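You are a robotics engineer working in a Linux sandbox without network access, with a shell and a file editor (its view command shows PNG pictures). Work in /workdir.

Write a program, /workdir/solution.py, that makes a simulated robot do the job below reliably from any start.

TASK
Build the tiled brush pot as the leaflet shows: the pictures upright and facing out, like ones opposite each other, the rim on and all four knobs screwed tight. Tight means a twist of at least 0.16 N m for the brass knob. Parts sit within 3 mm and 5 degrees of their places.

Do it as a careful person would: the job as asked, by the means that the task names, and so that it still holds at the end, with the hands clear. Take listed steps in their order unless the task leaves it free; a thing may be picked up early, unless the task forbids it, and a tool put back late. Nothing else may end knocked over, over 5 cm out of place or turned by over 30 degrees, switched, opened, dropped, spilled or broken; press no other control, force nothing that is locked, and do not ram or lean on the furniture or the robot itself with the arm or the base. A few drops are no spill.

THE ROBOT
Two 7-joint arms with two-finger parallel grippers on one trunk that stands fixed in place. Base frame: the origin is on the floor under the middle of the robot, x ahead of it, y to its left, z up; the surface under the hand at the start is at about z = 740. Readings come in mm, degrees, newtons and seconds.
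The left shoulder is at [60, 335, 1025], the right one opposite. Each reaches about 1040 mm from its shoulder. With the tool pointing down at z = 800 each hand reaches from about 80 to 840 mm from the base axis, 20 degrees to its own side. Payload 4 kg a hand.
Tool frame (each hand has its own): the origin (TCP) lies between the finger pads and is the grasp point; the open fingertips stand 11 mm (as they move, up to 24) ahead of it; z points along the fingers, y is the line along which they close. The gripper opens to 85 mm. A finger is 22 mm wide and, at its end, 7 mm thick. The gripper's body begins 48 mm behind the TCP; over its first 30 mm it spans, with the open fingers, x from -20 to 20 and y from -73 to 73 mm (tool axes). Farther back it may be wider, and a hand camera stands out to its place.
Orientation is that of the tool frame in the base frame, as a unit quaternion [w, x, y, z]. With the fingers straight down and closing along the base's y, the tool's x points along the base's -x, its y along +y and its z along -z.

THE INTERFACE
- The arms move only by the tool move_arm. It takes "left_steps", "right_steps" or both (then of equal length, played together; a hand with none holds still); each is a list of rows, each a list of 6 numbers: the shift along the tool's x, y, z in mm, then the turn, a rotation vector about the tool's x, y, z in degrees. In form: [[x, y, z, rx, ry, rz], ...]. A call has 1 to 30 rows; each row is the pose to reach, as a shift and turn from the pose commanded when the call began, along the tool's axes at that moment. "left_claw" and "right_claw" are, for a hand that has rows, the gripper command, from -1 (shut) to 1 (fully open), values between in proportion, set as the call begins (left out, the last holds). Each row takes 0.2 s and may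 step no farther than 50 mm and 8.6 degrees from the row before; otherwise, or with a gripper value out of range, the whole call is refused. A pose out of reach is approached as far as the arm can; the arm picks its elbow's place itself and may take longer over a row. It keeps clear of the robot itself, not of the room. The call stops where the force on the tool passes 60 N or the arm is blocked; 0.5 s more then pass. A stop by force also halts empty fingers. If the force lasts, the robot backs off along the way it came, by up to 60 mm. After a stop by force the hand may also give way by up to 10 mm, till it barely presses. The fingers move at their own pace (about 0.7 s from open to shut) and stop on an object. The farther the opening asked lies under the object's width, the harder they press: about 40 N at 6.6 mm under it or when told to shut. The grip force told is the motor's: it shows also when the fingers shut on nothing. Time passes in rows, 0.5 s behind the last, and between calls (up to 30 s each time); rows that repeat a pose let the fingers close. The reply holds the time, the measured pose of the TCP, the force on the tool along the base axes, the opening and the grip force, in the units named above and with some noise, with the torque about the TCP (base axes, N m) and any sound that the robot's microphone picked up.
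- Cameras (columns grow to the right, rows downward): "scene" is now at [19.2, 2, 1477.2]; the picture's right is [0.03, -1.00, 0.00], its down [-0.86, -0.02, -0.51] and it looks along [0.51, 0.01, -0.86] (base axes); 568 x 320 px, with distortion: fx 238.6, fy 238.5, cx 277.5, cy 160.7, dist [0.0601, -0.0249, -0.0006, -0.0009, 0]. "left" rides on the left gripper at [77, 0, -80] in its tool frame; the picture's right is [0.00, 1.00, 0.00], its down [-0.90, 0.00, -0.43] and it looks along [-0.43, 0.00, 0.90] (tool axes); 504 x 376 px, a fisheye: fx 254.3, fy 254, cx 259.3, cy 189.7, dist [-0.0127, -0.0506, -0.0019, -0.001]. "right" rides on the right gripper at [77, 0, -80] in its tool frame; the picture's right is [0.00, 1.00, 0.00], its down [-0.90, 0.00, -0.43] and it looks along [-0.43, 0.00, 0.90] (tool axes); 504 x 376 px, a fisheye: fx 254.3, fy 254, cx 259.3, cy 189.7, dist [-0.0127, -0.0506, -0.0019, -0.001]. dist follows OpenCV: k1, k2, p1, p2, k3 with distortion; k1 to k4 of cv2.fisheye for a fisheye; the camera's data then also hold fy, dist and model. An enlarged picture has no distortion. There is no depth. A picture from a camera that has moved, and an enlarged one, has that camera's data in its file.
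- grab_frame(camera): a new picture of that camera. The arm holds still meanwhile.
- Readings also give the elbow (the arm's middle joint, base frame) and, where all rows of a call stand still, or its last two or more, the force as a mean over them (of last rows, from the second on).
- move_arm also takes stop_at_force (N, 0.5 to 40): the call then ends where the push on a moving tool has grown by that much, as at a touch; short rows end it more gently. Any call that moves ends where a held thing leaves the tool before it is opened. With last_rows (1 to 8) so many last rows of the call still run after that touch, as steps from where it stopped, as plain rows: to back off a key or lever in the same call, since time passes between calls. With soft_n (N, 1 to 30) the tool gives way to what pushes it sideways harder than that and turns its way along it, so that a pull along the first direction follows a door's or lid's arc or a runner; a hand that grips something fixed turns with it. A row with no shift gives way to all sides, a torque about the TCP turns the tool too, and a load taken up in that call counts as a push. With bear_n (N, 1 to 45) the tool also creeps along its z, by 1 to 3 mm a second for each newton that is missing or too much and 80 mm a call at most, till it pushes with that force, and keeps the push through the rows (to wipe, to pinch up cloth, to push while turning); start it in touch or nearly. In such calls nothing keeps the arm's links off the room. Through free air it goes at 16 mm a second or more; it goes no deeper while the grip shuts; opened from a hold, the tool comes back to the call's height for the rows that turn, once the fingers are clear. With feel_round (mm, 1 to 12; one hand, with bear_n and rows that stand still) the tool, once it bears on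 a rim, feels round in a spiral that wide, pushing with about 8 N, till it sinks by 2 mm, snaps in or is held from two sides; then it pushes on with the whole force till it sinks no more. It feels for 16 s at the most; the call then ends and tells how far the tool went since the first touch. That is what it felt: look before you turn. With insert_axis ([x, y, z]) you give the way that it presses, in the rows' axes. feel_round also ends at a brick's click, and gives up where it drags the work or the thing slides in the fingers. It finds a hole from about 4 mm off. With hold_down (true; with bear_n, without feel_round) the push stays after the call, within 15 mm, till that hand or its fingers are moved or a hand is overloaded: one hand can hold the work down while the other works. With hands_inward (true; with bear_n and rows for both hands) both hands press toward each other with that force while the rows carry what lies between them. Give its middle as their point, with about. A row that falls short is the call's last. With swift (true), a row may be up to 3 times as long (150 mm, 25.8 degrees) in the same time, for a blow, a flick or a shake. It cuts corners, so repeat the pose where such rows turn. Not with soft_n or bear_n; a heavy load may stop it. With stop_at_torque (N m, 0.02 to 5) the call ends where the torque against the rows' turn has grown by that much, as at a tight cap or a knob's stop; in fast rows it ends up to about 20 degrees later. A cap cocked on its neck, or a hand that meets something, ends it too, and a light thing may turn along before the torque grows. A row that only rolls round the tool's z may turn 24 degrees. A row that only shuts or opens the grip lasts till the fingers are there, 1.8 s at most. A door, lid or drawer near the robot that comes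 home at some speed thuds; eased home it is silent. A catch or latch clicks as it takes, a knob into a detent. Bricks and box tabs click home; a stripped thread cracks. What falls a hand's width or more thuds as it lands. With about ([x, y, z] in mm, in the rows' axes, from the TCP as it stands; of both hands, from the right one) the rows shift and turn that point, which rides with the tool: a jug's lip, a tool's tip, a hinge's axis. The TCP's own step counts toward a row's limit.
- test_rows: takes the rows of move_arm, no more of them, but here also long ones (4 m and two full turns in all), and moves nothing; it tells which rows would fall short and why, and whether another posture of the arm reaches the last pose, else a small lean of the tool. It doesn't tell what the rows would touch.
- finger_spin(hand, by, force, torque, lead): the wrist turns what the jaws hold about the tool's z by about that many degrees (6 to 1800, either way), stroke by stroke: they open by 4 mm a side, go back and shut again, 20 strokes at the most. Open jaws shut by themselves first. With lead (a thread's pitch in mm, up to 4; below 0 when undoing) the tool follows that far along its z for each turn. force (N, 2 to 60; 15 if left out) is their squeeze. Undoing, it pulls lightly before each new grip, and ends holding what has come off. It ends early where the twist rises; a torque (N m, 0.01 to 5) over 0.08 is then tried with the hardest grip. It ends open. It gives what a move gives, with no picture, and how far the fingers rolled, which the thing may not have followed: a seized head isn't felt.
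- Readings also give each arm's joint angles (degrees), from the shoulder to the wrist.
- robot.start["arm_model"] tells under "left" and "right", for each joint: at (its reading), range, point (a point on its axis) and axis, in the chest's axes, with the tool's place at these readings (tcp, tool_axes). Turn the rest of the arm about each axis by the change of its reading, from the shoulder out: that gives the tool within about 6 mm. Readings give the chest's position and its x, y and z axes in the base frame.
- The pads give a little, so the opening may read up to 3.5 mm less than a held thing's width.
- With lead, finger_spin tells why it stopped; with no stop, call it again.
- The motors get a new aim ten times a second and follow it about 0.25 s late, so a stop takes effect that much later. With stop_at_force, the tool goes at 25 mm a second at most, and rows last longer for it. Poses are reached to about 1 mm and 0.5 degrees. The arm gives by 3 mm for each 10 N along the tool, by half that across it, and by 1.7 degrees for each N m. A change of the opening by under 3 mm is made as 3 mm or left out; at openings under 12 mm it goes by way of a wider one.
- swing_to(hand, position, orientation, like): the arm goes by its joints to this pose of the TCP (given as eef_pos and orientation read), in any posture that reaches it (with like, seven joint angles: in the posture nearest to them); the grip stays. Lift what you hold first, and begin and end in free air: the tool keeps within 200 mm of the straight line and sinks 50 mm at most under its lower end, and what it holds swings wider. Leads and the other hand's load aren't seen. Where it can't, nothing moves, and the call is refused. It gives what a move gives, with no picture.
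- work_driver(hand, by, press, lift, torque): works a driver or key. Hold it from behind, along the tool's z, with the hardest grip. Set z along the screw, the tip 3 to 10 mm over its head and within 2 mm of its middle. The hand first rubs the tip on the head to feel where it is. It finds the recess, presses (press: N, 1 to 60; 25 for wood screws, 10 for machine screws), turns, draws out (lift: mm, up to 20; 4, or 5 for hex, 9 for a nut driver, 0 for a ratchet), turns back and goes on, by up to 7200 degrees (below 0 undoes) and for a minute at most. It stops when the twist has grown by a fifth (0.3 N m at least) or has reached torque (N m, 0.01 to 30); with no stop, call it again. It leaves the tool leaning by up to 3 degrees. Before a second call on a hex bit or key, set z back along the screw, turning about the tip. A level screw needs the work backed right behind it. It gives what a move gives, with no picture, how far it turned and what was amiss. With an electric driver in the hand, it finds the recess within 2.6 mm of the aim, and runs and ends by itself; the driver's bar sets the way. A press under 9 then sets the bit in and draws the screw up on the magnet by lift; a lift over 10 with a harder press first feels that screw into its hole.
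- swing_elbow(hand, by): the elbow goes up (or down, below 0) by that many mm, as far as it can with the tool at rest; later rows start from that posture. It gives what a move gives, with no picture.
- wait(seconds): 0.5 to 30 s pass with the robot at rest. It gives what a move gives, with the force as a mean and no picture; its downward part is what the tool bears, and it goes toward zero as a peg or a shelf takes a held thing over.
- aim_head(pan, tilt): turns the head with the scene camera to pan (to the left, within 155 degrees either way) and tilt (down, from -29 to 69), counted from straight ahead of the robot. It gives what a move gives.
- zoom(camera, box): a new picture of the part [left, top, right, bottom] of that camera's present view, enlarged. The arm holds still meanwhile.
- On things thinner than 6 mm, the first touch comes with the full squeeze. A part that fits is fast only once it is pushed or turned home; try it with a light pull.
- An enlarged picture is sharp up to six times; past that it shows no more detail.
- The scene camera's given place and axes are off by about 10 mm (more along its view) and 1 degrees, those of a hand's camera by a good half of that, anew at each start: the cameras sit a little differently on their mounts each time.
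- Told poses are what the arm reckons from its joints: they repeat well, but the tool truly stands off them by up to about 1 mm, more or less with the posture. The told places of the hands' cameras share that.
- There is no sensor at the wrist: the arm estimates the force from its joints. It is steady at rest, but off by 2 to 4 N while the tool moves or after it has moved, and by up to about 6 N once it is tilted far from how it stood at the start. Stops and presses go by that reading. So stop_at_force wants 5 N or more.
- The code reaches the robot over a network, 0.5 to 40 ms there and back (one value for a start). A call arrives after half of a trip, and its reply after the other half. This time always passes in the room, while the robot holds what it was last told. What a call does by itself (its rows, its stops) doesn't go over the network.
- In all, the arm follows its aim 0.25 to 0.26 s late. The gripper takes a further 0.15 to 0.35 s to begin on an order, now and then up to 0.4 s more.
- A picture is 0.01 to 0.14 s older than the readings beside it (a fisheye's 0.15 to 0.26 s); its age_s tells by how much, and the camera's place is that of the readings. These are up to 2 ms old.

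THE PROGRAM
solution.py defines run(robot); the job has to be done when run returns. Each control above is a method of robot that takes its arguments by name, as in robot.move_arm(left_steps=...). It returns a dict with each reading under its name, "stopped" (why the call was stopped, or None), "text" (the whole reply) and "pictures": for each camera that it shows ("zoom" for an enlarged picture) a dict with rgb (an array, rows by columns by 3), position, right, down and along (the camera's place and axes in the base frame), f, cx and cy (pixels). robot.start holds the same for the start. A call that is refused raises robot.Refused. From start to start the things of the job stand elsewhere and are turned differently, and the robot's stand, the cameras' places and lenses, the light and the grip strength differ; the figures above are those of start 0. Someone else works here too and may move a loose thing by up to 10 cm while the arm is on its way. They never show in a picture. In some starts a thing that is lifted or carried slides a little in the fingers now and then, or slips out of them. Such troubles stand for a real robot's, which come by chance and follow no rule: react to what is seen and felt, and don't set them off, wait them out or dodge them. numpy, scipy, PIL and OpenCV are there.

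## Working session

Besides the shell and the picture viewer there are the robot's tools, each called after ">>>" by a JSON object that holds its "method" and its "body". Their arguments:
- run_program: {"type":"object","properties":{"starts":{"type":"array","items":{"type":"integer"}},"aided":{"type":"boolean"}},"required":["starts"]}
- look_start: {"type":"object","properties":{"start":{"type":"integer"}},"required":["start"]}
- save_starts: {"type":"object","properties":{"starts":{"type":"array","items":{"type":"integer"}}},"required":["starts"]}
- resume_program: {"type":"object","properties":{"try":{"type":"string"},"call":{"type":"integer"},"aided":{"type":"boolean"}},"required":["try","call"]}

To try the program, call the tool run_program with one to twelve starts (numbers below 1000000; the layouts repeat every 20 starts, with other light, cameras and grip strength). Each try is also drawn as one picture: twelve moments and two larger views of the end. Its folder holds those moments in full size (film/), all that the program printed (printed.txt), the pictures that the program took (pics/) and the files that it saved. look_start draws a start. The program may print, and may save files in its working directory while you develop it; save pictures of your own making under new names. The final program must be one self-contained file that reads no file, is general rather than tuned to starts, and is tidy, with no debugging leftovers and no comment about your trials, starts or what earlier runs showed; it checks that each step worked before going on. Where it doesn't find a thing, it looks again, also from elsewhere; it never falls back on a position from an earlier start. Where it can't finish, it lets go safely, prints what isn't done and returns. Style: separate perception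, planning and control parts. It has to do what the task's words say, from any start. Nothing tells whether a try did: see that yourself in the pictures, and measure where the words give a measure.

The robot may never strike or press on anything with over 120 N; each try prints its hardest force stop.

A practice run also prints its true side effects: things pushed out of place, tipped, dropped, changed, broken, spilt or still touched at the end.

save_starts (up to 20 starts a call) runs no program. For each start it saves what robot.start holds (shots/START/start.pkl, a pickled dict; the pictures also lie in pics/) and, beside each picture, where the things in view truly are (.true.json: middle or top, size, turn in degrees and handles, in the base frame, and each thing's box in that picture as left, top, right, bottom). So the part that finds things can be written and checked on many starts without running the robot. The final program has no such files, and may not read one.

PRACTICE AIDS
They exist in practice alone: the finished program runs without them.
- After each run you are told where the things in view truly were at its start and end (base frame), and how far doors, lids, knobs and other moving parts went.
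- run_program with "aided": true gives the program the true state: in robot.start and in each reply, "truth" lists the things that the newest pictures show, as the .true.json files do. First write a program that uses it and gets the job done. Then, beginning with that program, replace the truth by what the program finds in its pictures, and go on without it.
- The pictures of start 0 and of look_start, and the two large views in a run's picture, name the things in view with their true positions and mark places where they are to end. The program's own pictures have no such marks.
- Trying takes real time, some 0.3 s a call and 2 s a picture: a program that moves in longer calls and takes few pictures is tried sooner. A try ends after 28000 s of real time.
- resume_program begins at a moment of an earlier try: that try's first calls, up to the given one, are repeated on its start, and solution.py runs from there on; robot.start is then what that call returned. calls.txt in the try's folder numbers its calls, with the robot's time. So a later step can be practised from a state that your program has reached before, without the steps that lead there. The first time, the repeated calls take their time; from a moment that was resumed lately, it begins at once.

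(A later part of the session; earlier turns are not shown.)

```bash
cd /workdir; cat src/job.py
```

```text
# ======================================================================================
# The job, 1: keeping track of the table
# ======================================================================================

KIT = {'post': 4, 'tile': 4, 'rim': 1, 'knob': 4}
HOLDERS = {'stand': 'post', 'rack': 'tile'}
SURVEY_BOX = [110, 0, 410, 270]


class Bench:
    """The two arms and what they have seen of the table."""

    def __init__(self, robot):
        link = Link(robot)
        self.arms = {hand: Arm(link, hand) for hand in SIDES}
        self.calibrated = set()
        self.active = None
        self.surveys = 0
        self.base = None
        self.mounted = {}  # by kind and place; posed in the frame of the pot's base
        self.fixtures, self.loose = [], []
        self.leads = []  # parts as they were last seen, before they went missing

    @property
    def pot(self):
        if self.base is None:
            return []
        return [self.base, *(part.at(self.base.pose @ part.pose) for part in self.mounted.values())]

    def surroundings(self, without=None):
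        return [part for part in self.fixtures + self.loose if part is not without]

    def things(self, without=None):
        return self.surroundings(without) + self.pot

    def missing(self, kind):
        """How many parts of a kind are neither in the pot, nor in a hand, nor seen on the table."""
        known = [*self.mounted.values(), *self.loose, *(arm.load for arm in self.arms.values() if arm.load)]
        return KIT[kind] - sum(part.kind == kind for part in known)

    def free_places(self, kind):
        return [place for place in range(KIT[kind]) if (kind, place) not in self.mounted]

    def go(self, arm, goal, still=2):
        """Move one arm through free air, with the other one out of the way."""
        for other in self.arms.values():
            if not other.load and (other is not arm or other.is_contorted or other.is_stuck):
                self.park(other)
        self.active = arm.hand
        arm.travel(goal, Solids(self.things()), still)

    def park(self, arm):
        goal = rest_pose(arm.hand)
        if arm.is_contorted or arm.is_stuck:
            arm.glide(within_reach(arm.hand, at_height(arm.pose, CRUISE_Z)))
            arm.is_stuck = False
            if arm.pose[2, 3] > CRUISE_Z - 80:
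                arm.swing(goal)
        if arm.miss(goal)[0] > 10:
            arm.travel(goal, Solids(self.things()), still=0)
            if arm.is_askew:
                arm.swing(goal)

    def survey(self, arm, tools):
        views = []
        for tool in tools:
            self.go(arm, tool)
            views.append(arm.snap(SURVEY_BOX, arm.occluders()))
        return views

    def take_stock(self):
        """Look over the whole table, see what is still where it was, and search for the rest."""
        attempt, self.surveys = self.surveys, self.surveys + 1
        views = {hand: self.survey(self.arms[hand], survey_poses(hand, attempt))
                 for hand in sorted(SIDES, key=lambda hand: hand != self.active)}
        every_view = sum(views.values(), [])
        self.find_pot(every_view)
        self.find_fixtures(every_view)
        for hand in reversed(views):
            if hand not in self.calibrated:
                self.calibrate(self.arms[hand], views[hand])
        for holder in self.fixtures:
            if holder.kind in HOLDERS:
                holder.pose = fitted(holder, every_view, ON_TABLE, self.things(without=holder))[1].pose
        for part in list(self.loose):
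            if fitted(part, every_view, NEARLY, self.things(without=part))[0] < 0.2:
                self.lose_track_of(part)
        if attempt == 0:
            for kind in ('rim', 'knob'):
                self.loose += self.lying_flat(kind, every_view)
        for holder in self.fixtures:
            if holder.kind in HOLDERS:
                self.inspect(holder, HOLDERS[holder.kind])
        for kind in KIT:
            self.search(kind, every_view)

    def find_pot(self, views):
        if self.mounted and self.follow_pot(views):
            return
        base = TableMap(views).take('base')
        if base is None:
            raise Mishap('the base of the pot is not to be seen')
        quarters = round((yaw_of(self.base.pose) - yaw_of(base.pose)) / 90) if self.base else 0
        self.base = base.at(base.pose @ upright(0, 0, 0, 90 * quarters))
        if len(self.calibrated) == len(self.arms):
            self.follow_pot(views)

    def follow_pot(self, views):
        """Bring the pot's place up to date; tells whether the views show it near where it was."""
        whole = match_near_first(self.pot, views, (UNMOVED, ON_TABLE), self.surroundings())
        base, *mounted = (part.at(whole.motion @ part.pose) for part in self.pot)
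        alone = match([base], views, UNMOVED, self.surroundings() + mounted)
        if not whole.found and (whole.support < 0.12 or alone.support < 0.28):
            return False
        self.base.pose = alone.motion @ base.pose if alone.found else base.pose
        return True

    def find_fixtures(self, views):
        """The holders and the leaflet; one that the table's map does not show is taken to be where it was."""
        table = TableMap(views).without([self.base])
        found = {part.kind: part for part in self.fixtures}
        for kind in HOLDERS:
            known = found.get(kind)
            if known and match([known], views, UNMOVED, self.things(without=known)).found:
                table.without([known])
            else:
                found[kind] = table.take(kind) or known
        table.take('rim')
        found['leaflet'] = table.take_leaflet() or found.get('leaflet')
        self.fixtures = list(filter(None, found.values()))

    def calibrate(self, arm, earlier_views):
        """Learn how the hand's camera sits on its mount, by viewing the base from all round."""
        views = []
        for tool in circling_poses(arm.hand, self.base):
            self.go(arm, tool)
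            views.append(arm.look_at([self.base], 18))
        result = calibration(views, self.base, self.surroundings())
        if result is None:
            raise Mishap('the views of the base do not agree')
        arm.lens.error, self.base.pose = result
        self.calibrated.add(arm.hand)
        for view in earlier_views:
            view.camera = view.camera @ arm.lens.error

    def lying_flat(self, kind, views):
        """The rim or the knobs that the table's map shows besides the known things, as if they were upright."""
        table = TableMap(views, self.things()).without(self.things())
        rims = [table.take('rim')] if self.missing('rim') else []
        parts = {'rim': rims, 'knob': table.take_knobs(self.missing('knob'))}.get(kind, [])
        return [fitted(part, views, ON_TABLE, self.things())[1] for part in parts if part]

    def inspect(self, holder, kind):
        """Find out what stands in a holder, looking from its near end and, if need be, from its far end."""
        row = [Part(kind, holder.pose @ upright(0, y, HOLDER_TOP)) for y in HOLDER_PLACES]
        for eye in sorted(transform(holder.pose, [(0, -150, 330), (0, 150, 330)]), key=lambda eye: eye[0]):
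            unknown = [place for place in row if all(flat_distance(place.pose, part.pose) > 15 for part in self.loose)]
            if not unknown or not self.missing(kind):
                return
            arm, tool = viewpoint(self.arms.values(), eye, np.concatenate([place.corners for place in unknown]), self.active)[1]
            self.go(arm, tool)
            for place in unknown:
                if self.missing(kind):
                    others = [holder, *(other for other in row if other is not place)]
                    self.loose += filter(None, [identify(place, arm.look_at([place], 8), others)])

    def lose_track_of(self, part):
        self.loose = [other for other in self.loose if other is not part]
        self.leads = [part, *self.leads[:3]]

    def search(self, kind, views):
        """Find the missing parts of a kind: where they were last seen, in the pot, or wherever they have fallen."""
        leads = [part for part in self.leads if part.kind == kind]

        def round_last_place():
            arm = min(self.arms.values(), key=lambda arm: np.linalg.norm(leads[0].middle - shoulder(arm.hand)))
            closer = self.survey(arm, glancing_poses(arm.hand, leads[0].middle))
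            return guess_strays(kind, closer + views[::2], self.things()) + leads

        sources = [lambda: still_there(leads, views, self.things()),
                   lambda: guess_seated(kind, self.free_places(kind), self.base, views, self.things()),
                   lambda: guess_strays(kind, views, self.things())[:4] + self.lying_flat(kind, views),
                   lambda: round_last_place()[:5] if leads else []]
        for source in sources:
            for guess in source() if self.missing(kind) else ():
                if self.missing(kind) and not self.is_known(guess):
                    self.examine(guess)

    def is_known(self, part):
        known = self.loose + self.pot[1:]
        alike = [other.middle for other in known if other.kind == part.kind]
        return Solids(known).clearance(part.middle[None]) < 0 or any(np.linalg.norm(part.middle - one) < 14 for one in alike)

    def examine(self, guess):
        """Look closely from several sides and take note of the part that is there; tells whether there is one."""
        views = []
        for arm, tool in close_viewpoints(self.arms.values(), guess, self.active, self.things()):
            self.go(arm, tool)
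            views.append(arm.look_at([guess], 15))
        part = recognise(guess, views, self.things())
        if part is None or self.is_known(part):
            return False
        place, seat = seat_of(part, self.base) or (None, None)
        if place in self.free_places(part.kind) and (part.picture or part.kind != 'tile'):
            self.mounted[part.kind, place] = part.at(seat)
        else:
            self.loose.append(part)
        return True


# ======================================================================================
# The job, 2: building the pot
# ======================================================================================

TOUCH = 6.0
SEATED = {'post': 2.2, 'tile': 9.0, 'rim': 6.0, 'knob': 2.2}  # how near its seat a part has to come to rest
SUNK = {'post': 7.0, 'tile': 7.0, 'rim': 7.0, 'knob': 3.0}
NUDGES = [(0, 0, 0), (1.2, 0, 0), (-1.2, 0, 0), (0, 1.2, 1), (0, -1.2, -1)]  # along the tool's x and y, and in yaw
THREAD = 360 * (ROD_TIP - KNOB_SINK - RIM_SEAT - RIM_HEIGHT)  # degrees that take a knob down to the rim, at 1 mm pitch
FREE_TURNING = 6 * STROKE  # a knob surely runs freely this far
SNUG = 0.2  # N m
LAST_TWIST = 12.0  # degrees past snug; this leaves about twice the twist that is asked for
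HOLD_DOWN = 12.0  # N
MOST_STEPS = 90
MOST_SETBACKS = 6
SETBACKS = (Mishap, ValueError, cv2.error)  # the last two come of pictures that show too little to reckon with


@dataclass
class Screwing:
    """How far a knob has come on its rod."""
    turned: float = 0.0
    run_down: bool = False
    snug: bool = False
    tight: bool = False


class Builder:
    def __init__(self, robot):
        self.bench = Bench(robot)
        self.knobs = [Screwing() for _ in range(4)]
        self.setbacks = 0  # since the pot last grew
        self.random = np.random.default_rng(0)

    def whim(self):
        """A little chance in the costs of plans, so that one that has failed is not tried over and over."""
        return self.random.uniform(0, 2.0 * max(self.setbacks - 1, 0))

    def steps_left(self):
        """What the leaflet still asks for, in its order: each entry is a kind, a picture and the places open to it."""
        mounted, free = self.bench.mounted, self.bench.free_places
        fish_sides = {(place + (part.picture == 'flower')) % 2 for (_, place), part in mounted.items() if part.picture} or {0, 1}
        steps = [('post', None, free('post')),
                 ('tile', 'fish', [place for place in free('tile') if place % 2 in fish_sides]),
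                 ('tile', 'flower', [place for place in free('tile') if place % 2 not in fish_sides or len(fish_sides) == 2]),
                 ('rim', None, free('rim')),
                 ('twist', None, [place for place in range(4) if ('knob', place) in mounted and not self.knobs[place].tight]),
                 ('knob', None, free('knob'))]
        return [step for step in steps if step[2]]

    def build(self):
        """Work through the steps, looking anew after each mishap, till they are done or nothing helps."""
        in_doubt = True
        for _ in range(MOST_STEPS):
            if not self.steps_left() or self.setbacks > MOST_SETBACKS:
                return
            try:
                if in_doubt:
                    self.free_hands()
                    self.bench.take_stock()
                    in_doubt = False
                else:
                    self.do_step(*self.steps_left()[0])
            except SETBACKS as mishap:
                print(f'Looking again: {mishap}.')
                self.setbacks += 1
                in_doubt = True

    def free_hands(self):
        """Put down what is held, and take the fingers off whatever else they are on."""
        for arm in self.bench.arms.values():
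            if arm.load:
                self.put_down(arm)
            elif arm.lost:
                self.bench.lose_track_of(arm.lost)
            if arm.reading('grip_force') > 5:
                arm.set_opening(arm.opening + FINGER_ROOM)
            arm.lost = None

    def do_step(self, kind, picture, places):
        bench = self.bench
        if kind == 'twist':
            self.screw(places[0])
            return
        parts = [part for part in bench.loose if part.kind == kind and part.picture in (picture, None)]
        if not parts:
            raise Mishap(f'no {picture or kind} part is to be seen')
        ready = [part for part in parts if tilt_of(part.pose) < 5 and part.picture == picture]
        if any(self.set_right(part) for part in parts if part not in ready):
            return
        in_the_way = [part for part in ready if flat_distance(part.pose, bench.base.pose) < 85]
        if not any(self.bring(some, places) for some in (in_the_way, ready) if some):
            raise Mishap(f'no {kind} can be brought to the pot')

    def bring(self, parts, places):
        """Mount one of the upright parts, or else move one to a better spot; tells whether there is a way to."""
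        bench = self.bench
        plans = [plan_transfer(parts, place, bench.base, bench.things(), bench.active, self.whim) for place in places]
        plans = [plan for plan in plans if plan[1]]
        if not plans:
            return any(self.set_right(part) for part in parts)
        transfer = max(plans, key=lambda plan: plan[0])[1]
        if self.pick(transfer):
            self.mount(bench.arms[transfer.hand], transfer.place, transfer.seat)
        return True

    def pick(self, transfer):
        """Take a part; tells False if a close look shows it so different that the plan must be made anew."""
        bench, arm, part = self.bench, self.bench.arms[transfer.hand], transfer.part
        handling = HANDLING[part.kind]
        arm.set_opening(handling.opening)
        bench.go(arm, raised(part.pose @ transfer.grasp, handling.look_from))
        seen = locate(part, arm.look_at([part], 12), bench.things(without=part))
        if seen is None:
            bench.lose_track_of(part)
            raise Mishap(f'the {part.kind} is not where it was')
        turned, part.pose = abs(yaw_of(inverse(part.pose) @ seen)) > 20, seen
        goal = part.pose @ transfer.grasp
        if turned or np.isinf(strain(arm.hand, goal)):
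            return False
        arm.glide(raised(goal, handling.look_from - 15))
        bench.lose_track_of(part)
        arm.take(part, transfer.grasp, handling.width)
        arm.glide(raised(arm.pose, handling.lift), step=12.0, still=2)
        arm.check_load()
        return True

    def hover(self, arm, seat):
        """The tool's pose that holds its load well above a seat."""
        return raised(self.bench.base.pose @ seat @ inverse(arm.load.pose), HANDLING[arm.load.kind].hover)

    def carry_low(self, arm, seat):
        """Bring the held part near the pot at a height from which a fall does no harm."""
        beside = pose_beside_pot(arm, self.hover(arm, seat), self.bench.base, Solids(self.bench.things()))
        if beside is not None:
            self.bench.go(arm, beside, still=0)

    def sight(self, arm, seat):
        """Go near the seat and look at the pot and at the held part."""
        bench = self.bench
        for _ in range(3):
            bench.go(arm, sighting_pose(arm, self.hover(arm, seat), bench.base))
            if bench.follow_pot([arm.look_at(bench.pot, 10)]):
                arm.check_load()
                return
            bench.find_pot(bench.survey(arm, glancing_poses(arm.hand, arm.pose[:3, 3])))
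        raise Mishap('the pot is not to be made out')

    def mount(self, arm, place, seat):
        """Put the held part in its seat, let go and see that it is there."""
        bench, part = self.bench, arm.load
        handling = HANDLING[part.kind]
        self.carry_low(arm, seat)
        for nudges in (NUDGES[:1], NUDGES):
            self.sight(arm, seat)
            hover = self.hover(arm, seat)
            arm.glide(hover)
            if self.lower(arm, bench.base.pose @ seat, nudges):
                break
            arm.glide(hover, step=12.0)
        else:
            raise Mishap(f'the {part.kind} does not go into its seat')
        arm.release(handling.opening)
        placed = part.at(bench.base.pose @ seat)
        if part.kind == 'knob':
            self.knobs[place] = Screwing()
        else:
            arm.glide(raised(arm.pose, handling.look_from), still=2)
            clearness, seen = fitted(placed, [arm.look_at([placed], 10)], IN_HOLDER, bench.things())
            if clearness < 0.25 or seat_of(seen, bench.base) is None:
                self.find_again(placed)
                return
        bench.mounted[part.kind, place] = part.at(seat)
        arm.lost, self.setbacks = None, 0

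    def find_again(self, part):
        if not self.bench.examine(part):
            raise Mishap(f'the {part.kind} is not where it was put')

    @staticmethod
    def lower(arm, seat, nudges):
        """Lower the held part into a seat, trying a little aside where it catches; tells whether it got home."""
        kind = arm.load.kind
        handling = HANDLING[kind]
        height = handling.entry + 3
        for x, y, yaw in nudges:
            aside = turn([0, 0, tool_yaw(arm.pose)]) @ (-x, y, 0)
            aim = shifted(seat, aside) @ upright(0, 0, 0, yaw * (kind != 'knob'))
            if not Builder.descend(arm, aim, height):
                arm.glide(raised(aim, handling.hover) @ inverse(arm.load.pose), step=12.0)
                return False
            gap = arm.carried()[0].pose[2, 3] - seat[2, 3]
            if gap > SEATED[kind]:
                arm.check_load()
                gap = arm.carried()[0].pose[2, 3] - seat[2, 3]
            if gap < SEATED[kind]:
                return gap > -SUNK[kind]
            height = handling.entry + 3 if gap > handling.entry - 15 and kind == 'tile' else gap + 4
            arm.glide(raised(arm.pose, height - gap + 1), step=10.0)
        return False

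    @staticmethod
    def descend(arm, seat, height):
        """Take the held part from a height over a seat down to its first touch; tells whether there was one."""
        goal, foot = seat @ inverse(arm.load.pose), arm.load.pose[:3, 3]
        if arm.load.kind == 'tile' and height > HANDLING['tile'].entry:
            over, dipped, pushed, level, entered = groove_entry(arm.hand, arm.load, seat)
            arm.home_in(over, foot)
            if arm.feel_to(dipped, TOUCH, 2.0):
                return True
            arm.glide(pushed, step=2.0)
            arm.glide(level, step=2.0)
            stages = [(entered, 2.0)]
        else:
            arm.home_in(raised(goal, height), foot)
            stages = [(raised(goal, height - 10), 2.0)] if height > 10 else []
        if height > 21:
            stages.append((raised(goal, 10), 5.0))
        return any(arm.feel_to(tool, TOUCH, step) for tool, step in [*stages, (raised(goal, -8), 2.0)])

    def set_right(self, part):
        """Take a part from where it is and put it down so that it is easier to use; tells whether there is a way to."""
        bench = self.bench
        for arm in bench.arms.values():
            bench.park(arm)
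        for plan in itertools.islice(plan_regrips(part, bench.things(without=part), self.whim), 20):
            arm, pick, put = bench.arms[plan.hand], part.pose @ plan.grasp, plan.rest @ plan.grasp
            ready = backed(pick, APPROACH)
            if arm.can_reach([at_height(ready, CRUISE_Z), ready, pick, raised(pick, 100), raised(put, 100), put]):
                break
        else:
            return False
        arm.set_opening(plan.width + FINGER_ROOM)
        bench.go(arm, ready)
        bench.lose_track_of(part)
        clearness, part = fitted(part, [arm.look_at([part], 12)], NEARLY, bench.things())
        if clearness < 0.2:
            raise Mishap(f'the {part.kind} is not where it was')
        arm.glide(backed(part.pose @ plan.grasp, APPROACH - 10))
        arm.take(part, plan.grasp, plan.width)
        arm.glide(raised(arm.pose, 20), step=8.0, still=2)
        self.put_down(arm)
        return True

    def put_down(self, arm):
        """Stand or lay the held part on a free spot, and look how it has come to rest."""
        bench, opening = self.bench, arm.opening + FINGER_ROOM
        arm.check_load()
        rests = plan_rests(arm.hand, arm.pose, arm.load, round(arm.opening), free_spots(bench.things()), Solids(bench.things()))
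        for _, rest in itertools.islice(rests, 20):
            put = rest @ inverse(arm.load.pose)
            if arm.can_reach([raised(arm.pose, 100), raised(put, 100), put]):
                break
        else:
            rest = rest_as_held(arm.hand, arm.carried()[0], free_spots(bench.things()))
        bench.go(arm, raised(rest @ inverse(arm.load.pose), 40))
        seen = arm.check_load()
        put = rest @ inverse(arm.load.pose)
        arm.glide(raised(put, 10 if seen else 40), step=10.0)
        arm.feel_to(raised(put, -10), TOUCH, 2.0)
        arm.glide(raised(arm.pose, 0.5))
        arm.release(opening)
        arm.glide(backed(arm.pose, APPROACH), step=10.0)
        bench.loose.append(arm.lost)
        bench.go(arm, within_reach(arm.hand, tool_pose(at_height(arm.pose, 980)[:3, 3], tool_yaw(arm.pose))))
        part, arm.lost = arm.lost, None
        bench.lose_track_of(part)
        self.find_again(part)

    def screw(self, place):
        """Take a knob one stage further: down its rod, on till it is snug, or through its last twist."""
        arm, start, end, pot_has_turned = self.reach_knob(place)
        knob = self.knobs[place]
        if not knob.run_down:
            self.run_down(arm, knob, start, end)
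        elif not knob.snug and not (pot_has_turned and knob.turned > THREAD):
            self.spin_down(arm, knob)
        else:
            arm.grip_flats()
            if abs(arm.opening - HANDLING['knob'].width) > 2:
                raise Mishap('the fingers did not shut on the knob')
            arm.twist(LAST_TWIST, HOLD_DOWN)
            knob.tight, self.setbacks = True, 0
        arm.set_opening(HANDLING['knob'].opening)
        arm.glide(raised(arm.pose, HANDLING['knob'].look_from))

    def reach_knob(self, place):
        """Look at a knob on its rod and set the open fingers beside it.

        Gives the arm, the ends of its stroke, and whether the pot has turned since it was last seen.
        """
        bench, handling = self.bench, HANDLING['knob']
        held = bench.mounted['knob', place]
        held.pose = at_height(held.pose, ROD_TIP - KNOB_SINK - min(self.knobs[place].turned, THREAD) / 360)
        arm, (start, _) = plan_screwing(bench.arms.values(), held.at(bench.base.pose @ held.pose), bench.active)
        arm.set_opening(handling.opening)
        bench.go(arm, raised(start, handling.look_from))
        before = bench.base.pose
        if not bench.follow_pot([arm.look_at(bench.pot, 10)]):
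            raise Mishap('the pot is not where it was')
        knob = held.at(bench.base.pose @ held.pose)
        if locate(knob, arm.look_at([knob], 10), (), (ON_ROD,)) is None:
            del bench.mounted['knob', place]
            bench.lose_track_of(knob)
            raise Mishap('the knob is not on its rod')
        start, end = screwing_poses(arm.hand, knob)
        arm.glide(raised(start, 15))
        arm.home_in(start, np.zeros(3))
        return arm, start, end, difference(before, bench.base.pose)[1] > 4

    @staticmethod
    def run_down(arm, knob, start, end):
        """Long strokes of the wrist, for as long as the knob is sure to turn freely."""
        before = knob.turned
        while not knob.run_down:
            arm.set_opening(0)
            goal, left, stalls = raised(end, (before - knob.turned - STROKE) / 360), STROKE, 0
            while left > 20 and stalls < 2:
                yaw = arm.yaw
                arm.roll(goal, -left, stop_at_torque=0.3)
                left -= yaw - arm.yaw
                knob.turned += yaw - arm.yaw
                stalls = stalls + 1 if yaw - arm.yaw < 15 else 0
            knob.run_down = stalls == 2 or knob.turned > FREE_TURNING - 60
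            arm.set_opening(HANDLING['knob'].opening)
            if not knob.run_down:
                arm.roll(raised(start, (before - knob.turned) / 360), STROKE - left)
                arm.home_in(raised(start, (before - knob.turned) / 360), np.zeros(3))

    @staticmethod
    def spin_down(arm, knob):
        """Short strokes, shorter still towards the rim, till the twist has risen in several of them running."""
        if knob.turned > THREAD + 4 * 360:
            raise Mishap('the knob does not come tight')
        risen, far_enough = 0, max(THREAD + 30, knob.turned + 30)
        while risen or knob.turned < far_enough:
            rolled, reached = arm.spin(120 if knob.turned < THREAD - 270 and not risen else 15, SNUG)
            knob.turned += rolled if reached else max(rolled, 5)
            risen = risen + 1 if reached else 0
            if risen == (2 if knob.turned > THREAD - 100 else 4):
                knob.snug = True
                return


def run(robot):
    builder = Builder(robot)
    builder.build()
    for finish in (builder.free_hands, *(functools.partial(builder.bench.park, arm) for arm in builder.bench.arms.values())):
        with contextlib.suppress(*SETBACKS):
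            finish()
    for kind, picture, places in builder.steps_left():
        count = min(len(places), 2) if picture else len(places)
        name = f'{picture} tile' if picture else kind
        print(f'Not done: {count} knob(s) not tight.' if kind == 'twist' else f'Not done: {count} {name}(s) not in place.')
```

```bash
cd /workdir; cat src/control.py; cat src/exp6.py; cat src/debug.py; cat t39.py
```

```text
# ======================================================================================
# Control: moving one arm, gripping and taking pictures
# ======================================================================================

ROWS_PER_CALL = 28
ROW_SWING = 7.4
ROW_ROLL = 12.0


class Mishap(Exception):
    """A step did not go as planned; the table has to be looked at anew."""


class Refusal(Mishap):
    """The robot would not take a call, and nothing has moved."""


class Link:
    """The robot and its newest readings."""

    def __init__(self, robot):
        self.robot = robot
        self.readings = robot.start

    def call(self, name, **arguments):
        try:
            reply = getattr(self.robot, name)(**arguments)
        except self.robot.Refused as refusal:
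            raise Refusal(f'{name} was refused: {refusal}') from refusal
        if 'left_eef_pos' in reply:
            self.readings = reply
        return reply


class Arm:
    def __init__(self, link, hand):
        self.link, self.hand = link, hand
        self.lens = Lens(link.readings['pictures'][hand], self.pose)
        self.load = None  # the held part, posed in the tool frame
        self.gripped = None  # the same, as it was before any sliding
        self.lost = None  # where the last part was let go of or lost
        self.is_stuck = False  # its last move through free air fell short

    def reading(self, name):
        return self.link.readings[f'{self.hand}_{name}']

    @property
    def pose(self):
        w, x, y, z = self.reading('orientation')
        return pose(self.reading('eef_pos'), Rotation.from_quat([x, y, z, w]).as_matrix())

    @property
    def yaw(self):
        return wound_yaw(self.hand, self.pose, 180 - self.reading('joint angles')[6])

    @property
    def opening(self):
        return self.reading('grip_width')

    def gripper(self, tool=None):
        return Part('gripper', self.pose if tool is None else tool, gripper_shape(round(self.opening)))

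    def carried(self, tool=None):
        """The held part in the base frame, as a list of one or none."""
        return [self.load.at((self.pose if tool is None else tool) @ self.load.pose)] if self.load else []

    def occluders(self, tool=None):
        return [self.gripper(tool), *self.carried(tool)]

    @property
    def body(self):
        """The gripper and its load, in the tool frame."""
        return Solids(self.occluders(np.eye(4)))

    def rows(self, poses):
        steps = [inverse(self.pose) @ tool for tool in poses]
        return {f'{self.hand}_steps': [[float(value) for value in np.r_[step[:3, 3], turn_vector(step)]] for step in steps]}

    def send(self, poses, **options):
        """One call through the poses; tells why it was stopped, if it was."""
        stopped = self.link.call('move_arm', **self.rows(poses), **options)['stopped']
        if self.load and (self.opening < 2.5 or 'left the tool' in (stopped or '')):
            kind = self.load.kind
            self.release(HANDLING[kind].opening)
            raise Mishap(f'the {kind} slipped out of the fingers')
        return stopped

    def can_reach(self, goals):
        """Whether the joints would let the arm go through the poses in turn."""
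        poses, yaw = [self.pose], self.yaw
        for goal in goals:
            goal_yaw = wound_yaw(self.hand, goal, winding(self.hand, goal))
            poses += rows_along([poses[-1], *line(poses[-1], yaw, goal, goal_yaw)], 200.0, 60.0)
            yaw = goal_yaw
        try:
            return 'every row is in reach' in self.link.call('test_rows', **self.rows(poses[1:]))['text']
        except Refusal:
            return False

    def follow(self, path, step, still=0, **options):
        """Go along closely spaced poses, in as many calls as that takes."""
        rows = rows_along([self.pose, *path], step, ROW_SWING)
        size = int(np.ceil(len(rows) / np.ceil(len(rows) / ROWS_PER_CALL)))
        for first in range(0, len(rows), size):
            pause = rows[-1:] * still if first + size >= len(rows) else []
            stopped = self.send(rows[first:first + size] + pause, **options)
            if stopped:
                return stopped
        return None

    def glide(self, goal, step=20.0, still=0, **options):
        """A straight move."""
        path = line(self.pose, self.yaw, goal, self.yaw + wrap(tool_yaw(goal) - self.yaw), step / 4)
        return self.follow(path, step, still, **options)

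    def feel_to(self, goal, force, step):
        """A slow straight move that ends at a touch; tells whether there was one.

        The force reading drifts as the arm moves, so a touch counts only if the tool then gets no farther.
        """
        for _ in range(6):
            before = self.pose
            if not self.glide(goal, step, stop_at_force=force):
                return False
            if self.miss(before)[0] < 1.5:
                break
            step = 2.0 if self.reading('force')[2] > force / 2 else step
            if self.reading('force')[2] > 2 * force:
                break
        return True

    def miss(self, goal):
        return difference(goal, self.pose)

    def travel(self, goal, solids, still=2):
        """A move through free air, over whatever is in the way."""
        stretches = route(self.hand, self.pose, self.yaw, goal, self.body, solids, 32 if self.load else 20)
        if stretches is None:
            raise Mishap(f'there is no clear way for the {self.hand} arm')
        for stretch in stretches:
            sinks = self.pose[2, 3] - stretch[-1][2, 3] > 2 * flat_distance(self.pose, stretch[-1])
            stopped = self.follow(stretch, 25.0 if sinks else 42.0, still if stretch is stretches[-1] else 0)
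            distance, angle = self.miss(stretch[-1])
            self.is_stuck = bool(stopped) or distance > 8 or angle > 4
            if self.is_stuck:
                raise Mishap(f'the {self.hand} arm did not arrive: {stopped or "out of reach"}')

    def home_in(self, goal, point):
        """Come down on a pose till a point that rides with the tool is right over its place."""
        for _ in range(4):
            self.glide(goal, step=10.0)
            if np.linalg.norm((transform(self.pose, point) - transform(goal, point))[:2]) < 0.5:
                return

    def set_opening(self, width):
        if abs(width - self.opening) > 3:
            self.send([self.pose], **{f'{self.hand}_claw': float(np.clip(width / 42.5 - 1, -1, 1))})

    def take(self, part, grasp, width):
        """Come in along the fingers from just short of a grasp and shut them on the part."""
        goal, opening = part.pose @ grasp, self.opening
        if self.feel_to(goal, 8.0, 5.0) and self.miss(goal)[0] > 3:
            self.glide(backed(goal, APPROACH))
            raise Mishap(f'the fingers met something on the way to the {part.kind}')
        self.set_opening(0)
        if abs(self.opening - width) > 2:
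            self.set_opening(opening)
            self.glide(backed(goal, APPROACH))
            raise Mishap(f'the fingers did not shut on the {part.kind}')
        self.load = self.gripped = part.at(centred_in_fingers(inverse(self.pose) @ part.pose, grasp))

    def release(self, width):
        self.lost, self.load = self.carried()[0], None
        self.set_opening(width)

    def roll(self, goal, degrees, **options):
        """Turn about the tool's own axis, by about that much, while drifting to the goal."""
        path = line(self.pose, self.yaw, goal, self.yaw + degrees + wrap(tool_yaw(goal) - self.yaw - degrees))
        return self.send(rows_along([self.pose, *path], 10.0, ROW_ROLL), **options)

    def spin(self, degrees, torque):
        """Let the wrist turn what is between the fingers; tells how far it rolled and whether it reached the torque."""
        reply = self.link.call('finger_spin', hand=self.hand, by=degrees, torque=torque, lead=1.0)
        return reply['fingers rolled'], 'torque' in (reply['stopped'] or '')

    def grip_flats(self):
        """Try the grip at several turns of the wrist, and take it where the fingers shut farthest."""
        opening, tries = self.opening, []
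        for tool in [self.pose @ upright(0, 0, 0, angle) for angle in range(0, 48, 8)]:
            self.glide(tool)
            self.set_opening(0)
            tries.append((self.opening, tool))
            self.set_opening(opening)
        self.home_in(min(reversed(tries), key=lambda one: one[0])[1], np.zeros(3))
        self.set_opening(0)

    def twist(self, degrees, push):
        """Press along the fingers, which keeps the work from sliding, and turn them clockwise."""
        angles = [0.0] * 8 + list(np.linspace(0, degrees, 6)) + [degrees]
        self.send([self.pose @ upright(0, 0, 0, angle) for angle in angles], bear_n=push)
        self.send([backed(self.pose, 0.3 * push)])

    @property
    def is_contorted(self):
        joints = self.reading('joint angles')
        return abs(joints[0]) > 105 or joints[1] < -5 or abs(joints[2]) > 125 or abs(joints[4]) > 120 or joints[5] < 0

    @property
    def is_askew(self):
        """Whether the elbow has drifted from its place over the line from shoulder to wrist."""
        joints = self.reading('joint angles')
        return joints[1] < 0 or abs(joints[2]) > 45

    def swing(self, goal):
        """Go by the joints to a pose in free air, arriving with the elbow up; stay if that cannot be done."""
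        x, y, z, w = Rotation.from_matrix(goal[:3, :3]).as_quat()
        heading = -SIDES[self.hand] * bearing(wrist_offset(self.hand, goal))
        like = [heading, 20, 0, 90, 0, 70, 180 - winding(self.hand, goal)]
        with contextlib.suppress(Refusal):
            self.link.call('swing_to', hand=self.hand, position=goal[:3, 3].tolist(),
                           orientation=[float(value) for value in (w, x, y, z)], like=[float(value) for value in like])

    def snap(self, box, occluders):
        return self.lens.view(self.link.call('zoom', camera=self.hand, box=box)['pictures']['zoom'], occluders)

    def picture_of(self, parts, margin, occluders):
        points = np.concatenate([transform(part.pose, part.shape.points) for part in parts])
        seen = self.lens.sees(self.pose, points, occluders)
        return self.snap(self.lens.box_around(self.pose, points[seen] if seen.any() else points, margin), occluders)

    def look_at(self, parts, margin):
        """An enlarged picture of what the gripper and its load leave in sight of the parts."""
        return self.picture_of(parts, margin, self.occluders())

    def check_load(self):
        """See how the held part lies in the fingers now; it may have slid down since it was gripped."""
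        gripped = self.pose @ self.gripped.pose
        guesses = self.carried() + [self.load.at(raised(gripped, -slide))
                                    for slide in np.arange(0, HANDLING[self.load.kind].slide, 7)]
        seen = match_held(guesses, self.picture_of(guesses, 10, [self.gripper()]), self.pose)
        if seen.found:
            self.load = self.load.at(inverse(self.pose) @ seen.motion @ self.pose @ self.load.pose)
        return seen.found
def _run(robot):
    link = Link(robot); A, B = Arm(link, 'left'), Arm(link, 'right')
    def truth(r, name): return [t for t in r.get('truth') or STATE['truth'] if t['name'] == name]
    r = link.call('zoom', camera='scene', box=[100, 0, 500, 320])
    b = truth(r, 'pot base')[0]; base = Part('base', upright(*b['centre'][:2], TABLE_Z, b['yaw']))
    k = max(truth(r, 'brass knob'), key=lambda t: t['centre'][2]); kp = np.array(k['centre'], float)
    S = Solids([base, Part('rim', base.pose @ upright(0, 0, RIM_SEAT + 12))])
    rod = 2 * base.pose[:3, 3] - kp; rod[2] = 897.5
    out = bearing(kp - rod)
    B.set_opening(24); B.travel(raised(tool_pose(rod, out, -15) @ pose((0, 0, 0)), 60), S)
    tipoff = transform(tool_pose((0, 0, 0), out, -15), (0, 0, 18)); gB = tool_pose(rod - np.r_[tipoff[:2], 0], out, -15)
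    B.glide(raised(gB, 20)); B.home_in(gB, np.zeros(3))
    yaw = out + 180 + 25; yaw += wrap(k['yaw'] - yaw, 30)
    gA = tool_pose(np.r_[kp[:2], 896.0], yaw)
    A.set_opening(38); A.travel(raised(gA, 50), S); A.glide(raised(gA, 15)); A.home_in(gA, np.zeros(3))
    A.set_opening(0); B.set_opening(0)
    rows = []
    def note(tag):
        r = link.call('wait', seconds=1.0)
        kk = min(truth(r, 'brass knob'), key=lambda t: np.linalg.norm(t['centre'] - kp))
        rows.append((tag, r['left_moment'][2], tool_yaw(A.pose), tool_yaw(B.pose), A.opening, kk['yaw'], truth(r, 'pot base')[0]['yaw'], *r['left_force'], A.pose[2, 3]))
    for _ in range(4): note('rest')
    axis, start, ang = A.pose[:3, 3] * (1, 1, 0), B.pose, 0
    def go(to, step):
        nonlocal ang
        for a in np.arange(ang, to + 1e-6 * np.sign(step), step)[1:]:
            B.send([pose(axis) @ upright(0, 0, 0, a) @ pose(-axis) @ start]); note(f'{a:.1f}')
        ang = to
    go(2, 0.5); go(-44, -1); go(16, 1); go(0, -1)
    A.set_opening(38)
    for _ in range(4): note('open')
    pickle.dump(rows, open('rows.pkl', 'wb'))


# ---- development only ----
import pickle, time, traceback, sys
np.set_printoptions(precision=1, suppress=True, linewidth=200)
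LOG = open('log.txt', 'w'); STATE = dict(t=0, truth=[], views=[], fits=[], link=None, n=0)
KIND = {'pot base': 'base', 'grooved post': 'post', 'tall fish tile': 'tile', 'tall flower tile': 'tile', 'square rim': 'rim', 'brass knob': 'knob', 'peg stand': 'stand', 'tile rack': 'rack'}
import warnings
def log(*a): print(f"[{STATE['n']}|{STATE['t']:.0f}]", *a, file=LOG, flush=True)
_print = print
def print(*a, **k):
    if 'file' not in k and sys.exc_info()[0] and not issubclass(sys.exc_info()[0], Mishap): log(traceback.format_exc())
    if 'file' not in k: log('PRINT', *a); a = (f"[{STATE['n']}|{STATE['t']:.0f}]",) + a
    _print(*a, **k)
def near(r, p):
    ts = [t for t in r.get('truth') or [] if KIND.get(t['name']) in ('post', 'tile', 'rim', 'knob') and np.linalg.norm(t['centre'][:2] - p[:2]) < (55 if 'rim' in t['name'] else 14) and abs(t['centre'][2] - p[2]) < 70]
    t = min(ts, key=lambda t: np.linalg.norm(t['centre'] - p)) if ts else None
    base = [b['yaw'] for b in r.get('truth') or [] if b['name'] == 'pot base']
    return f"| {KIND[t['name']]} {t['centre'] - p} z{t['foot_top_z'][0]:.0f} y{t['yaw']:.0f} t{t['tilt']} base{base}" if t else ''
_call = Link.call
def call(self, name, **k):
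    r = _call(self, name, **k); STATE['n'] += 1
    STATE['t'] = self.readings['t']
    if r.get('truth'): STATE['truth'] = r['truth']
    extra = [l[:170] for l in r['text'].split('\n') if not l.startswith(('t:', 'left_', 'right_', 'chest', 'head ', 'left joints', 'right joints', 'truth')) and 'times; it has' not in l and 'changed by as much' not in l]
    hand = k.get('hand') or ('left' if 'left_steps' in k else 'right' if 'right_steps' in k else None)
    if hand and 'left_eef_pos' in r:
        g = lambda n: np.array(r[f'{hand}_{n}'])
        log('     ', name[:6], hand[0], len(k.get(hand + '_steps', [])), {a: b for a, b in k.items() if 'steps' not in a and a not in ('hand', 'like', 'position', 'orientation')}, g('eef_pos'), 'F', g('force'), 'w', g('grip_width'), 'g', g('grip_force').round(), 'j', g('joint angles').astype(int), 'Mz', g('moment')[2], 'STOP' if r['stopped'] else '', near(r, g('eef_pos')))
    if extra: log('   !', name, extra)
    return r
Link.call = call
_snap = Arm.snap
def snap(self, box, occ):
    v = _snap(self, box, occ); v.id = len(STATE['views'])
    STATE['views'].append(dict(png=cv2.imencode('.jpg', v.image.astype(np.uint8), [cv2.IMWRITE_JPEG_QUALITY, 97, cv2.IMWRITE_JPEG_SAMPLING_FACTOR, cv2.IMWRITE_JPEG_SAMPLING_FACTOR_444])[1], camera=v.camera, focal=v.focal, centre=v.centre, tool=self.pose, hand=self.hand, width=self.opening,
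        load=[(p.kind, p.pose) for p in occ[1:]], truth=STATE['truth'], n=STATE['n'], t=STATE['t'], ref=v if v.id < 20 else None))
    return v
Arm.snap = snap
_match = match
def vid(v): return v.id if hasattr(v, 'id') else next((i for i, s in enumerate(STATE['views']) if s['ref'] and s['ref'].image is v.image), -1)
def match(parts, views, slack, others=(), frame=None, **k):
    m = _match(parts, views, slack, others, frame, **k)
    p = parts[0]; q = p.at(m.motion @ p.pose); note = ''
    ts = [t for t in STATE['truth'] if KIND.get(t['name']) == p.kind]
    if ts and len(views) == 1:
        t = min(ts, key=lambda t: np.linalg.norm(t['centre'] - q.middle)); note = f"vs truth {q.middle - t['centre']} yaw {wrap(yaw_of(q.pose) - t['yaw']):.1f}"
    who = sys._getframe(1).f_code.co_name; who = {'match_near_first': sys._getframe(2).f_code.co_name, '<genexpr>': sys._getframe(3).f_code.co_name + '/' + sys._getframe(4).f_code.co_name, 'fitted': sys._getframe(2).f_code.co_name}.get(who, who)
    log(f"  fit#{len(STATE['fits'])} {who} {p.kind}x{len(parts)} v{vid(views[0])}x{len(views)} s{m.support:.2f} n{m.count} d{q.middle - p.middle} r{turn_vector(m.motion)}", note)
    STATE['fits'].append(dict(who=who, parts=[(a.kind, a.pose.copy()) for a in parts], views=[vid(v) for v in views], slack=slack, others=[(a.kind, a.pose.copy()) for a in others if a.kind in SHAPES], frame=frame, motion=m.motion, support=m.support))
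    return m
def traced(cls, name, show=lambda *a: ''):
    f = getattr(cls, name); static = isinstance(cls.__dict__[name], staticmethod)
    def g(*a, **k):
        log('>', name, show(*a)); r = f(*a, **k); log('<', name, r if isinstance(r, (bool, np.bool_)) else ''); return r
    setattr(cls, name, staticmethod(g) if static else g)
for n in ('take_stock', 'calibrate', 'inspect'): traced(Bench, n)
traced(Bench, 'search', lambda s, k, v: (k, s.missing(k)))
show = lambda p: f"{p.kind} {p.picture} {p.middle} tilt {tilt_of(p.pose):.0f}"
traced(Bench, 'examine', lambda s, p: show(p))
traced(Builder, 'set_right', lambda s, p: show(p))
traced(Builder, 'put_down')
_rec = recognise
def recognise(g, v, o):
    p = _rec(g, v, o); ts = [t for t in STATE['truth'] if KIND.get(t['name']) == g.kind]
    t = min(ts, key=lambda t: np.linalg.norm(t['centre'] - (p or g).middle)) if ts else None
    log('REC', show(p) if p else None, [x.id for x in v], '| truth', t and (t['name'], t['centre'], t['tilt'], t['yaw'])); return p
traced(Builder, 'do_step', lambda s, *a: a)
traced(Builder, 'pick', lambda s, t: (t.hand, t.part.kind, t.part.pose[:3, 3], t.place, 'tilt', round(tilt_of(t.grasp @ pose(rotation=POINT_DOWN)))))
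traced(Builder, 'mount')
traced(Builder, 'screw', lambda s, p: (p, s.knobs[p]))
_lower = Builder.lower
def lower(arm, seat, nudges):
    r = _lower(arm, seat, nudges); log('GAP', arm.load.kind, r, round(arm.carried()[0].pose[2, 3] - seat[2, 3], 1), len(nudges)); return r
Builder.lower = staticmethod(lower)
_home = Arm.home_in
def home_in(self, goal, point):
    _home(self, goal, point); log('   homed', transform(self.pose, point) - transform(goal, point), 'ang', turn_vector(self.pose @ inverse(goal)))
Arm.home_in = home_in
_run = run
def run(robot):
    STATE['truth'] = robot.start.get('truth') or []
    try: _run(robot)
    except Exception: log(traceback.format_exc()); _print(traceback.format_exc()[-900:])
    for v in STATE['views']:
        r = v.pop('ref')
        if r: v['camera'] = r.camera
    pickle.dump(dict(views=STATE['views'], fits=STATE['fits']), open('dbg.pkl', 'wb'))
    _print('end t', STATE['t'], 'calls', STATE['n'], 'pictures', len(STATE['views']), 'cpu', round(time.process_time()), 'MB', __import__('resource').getrusage(0).ru_maxrss // 1000)
_linit = Link.__init__
def linit(self, robot):
    _linit(self, robot)
    self.readings = dict(self.readings); self.readings['pictures'] = {h: self.readings['pictures'].get(h) or robot.grab_frame(camera=h)['pictures'][h] for h in SIDES}
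Link.__init__ = linit
import pickle,sys,numpy as np
R=pickle.load(open(f'runs/{sys.argv[1]}/rows.pkl','rb'))
w=lambda a:(a+180)%360-180
a0,b0=R[0][2],R[0][3]
for r in R: print(f"{r[0]:>6} Mz {r[1]:6.2f} A {w(r[2]-a0):5.2f} B {w(r[3]-b0):6.1f} w {r[4]:.1f} rel {w(r[5]-r[6]):5.0f} k {r[5]:5.0f} F {r[7]:5.1f} {r[8]:5.1f} {r[9]:5.1f} z {r[10]:.1f}")
```

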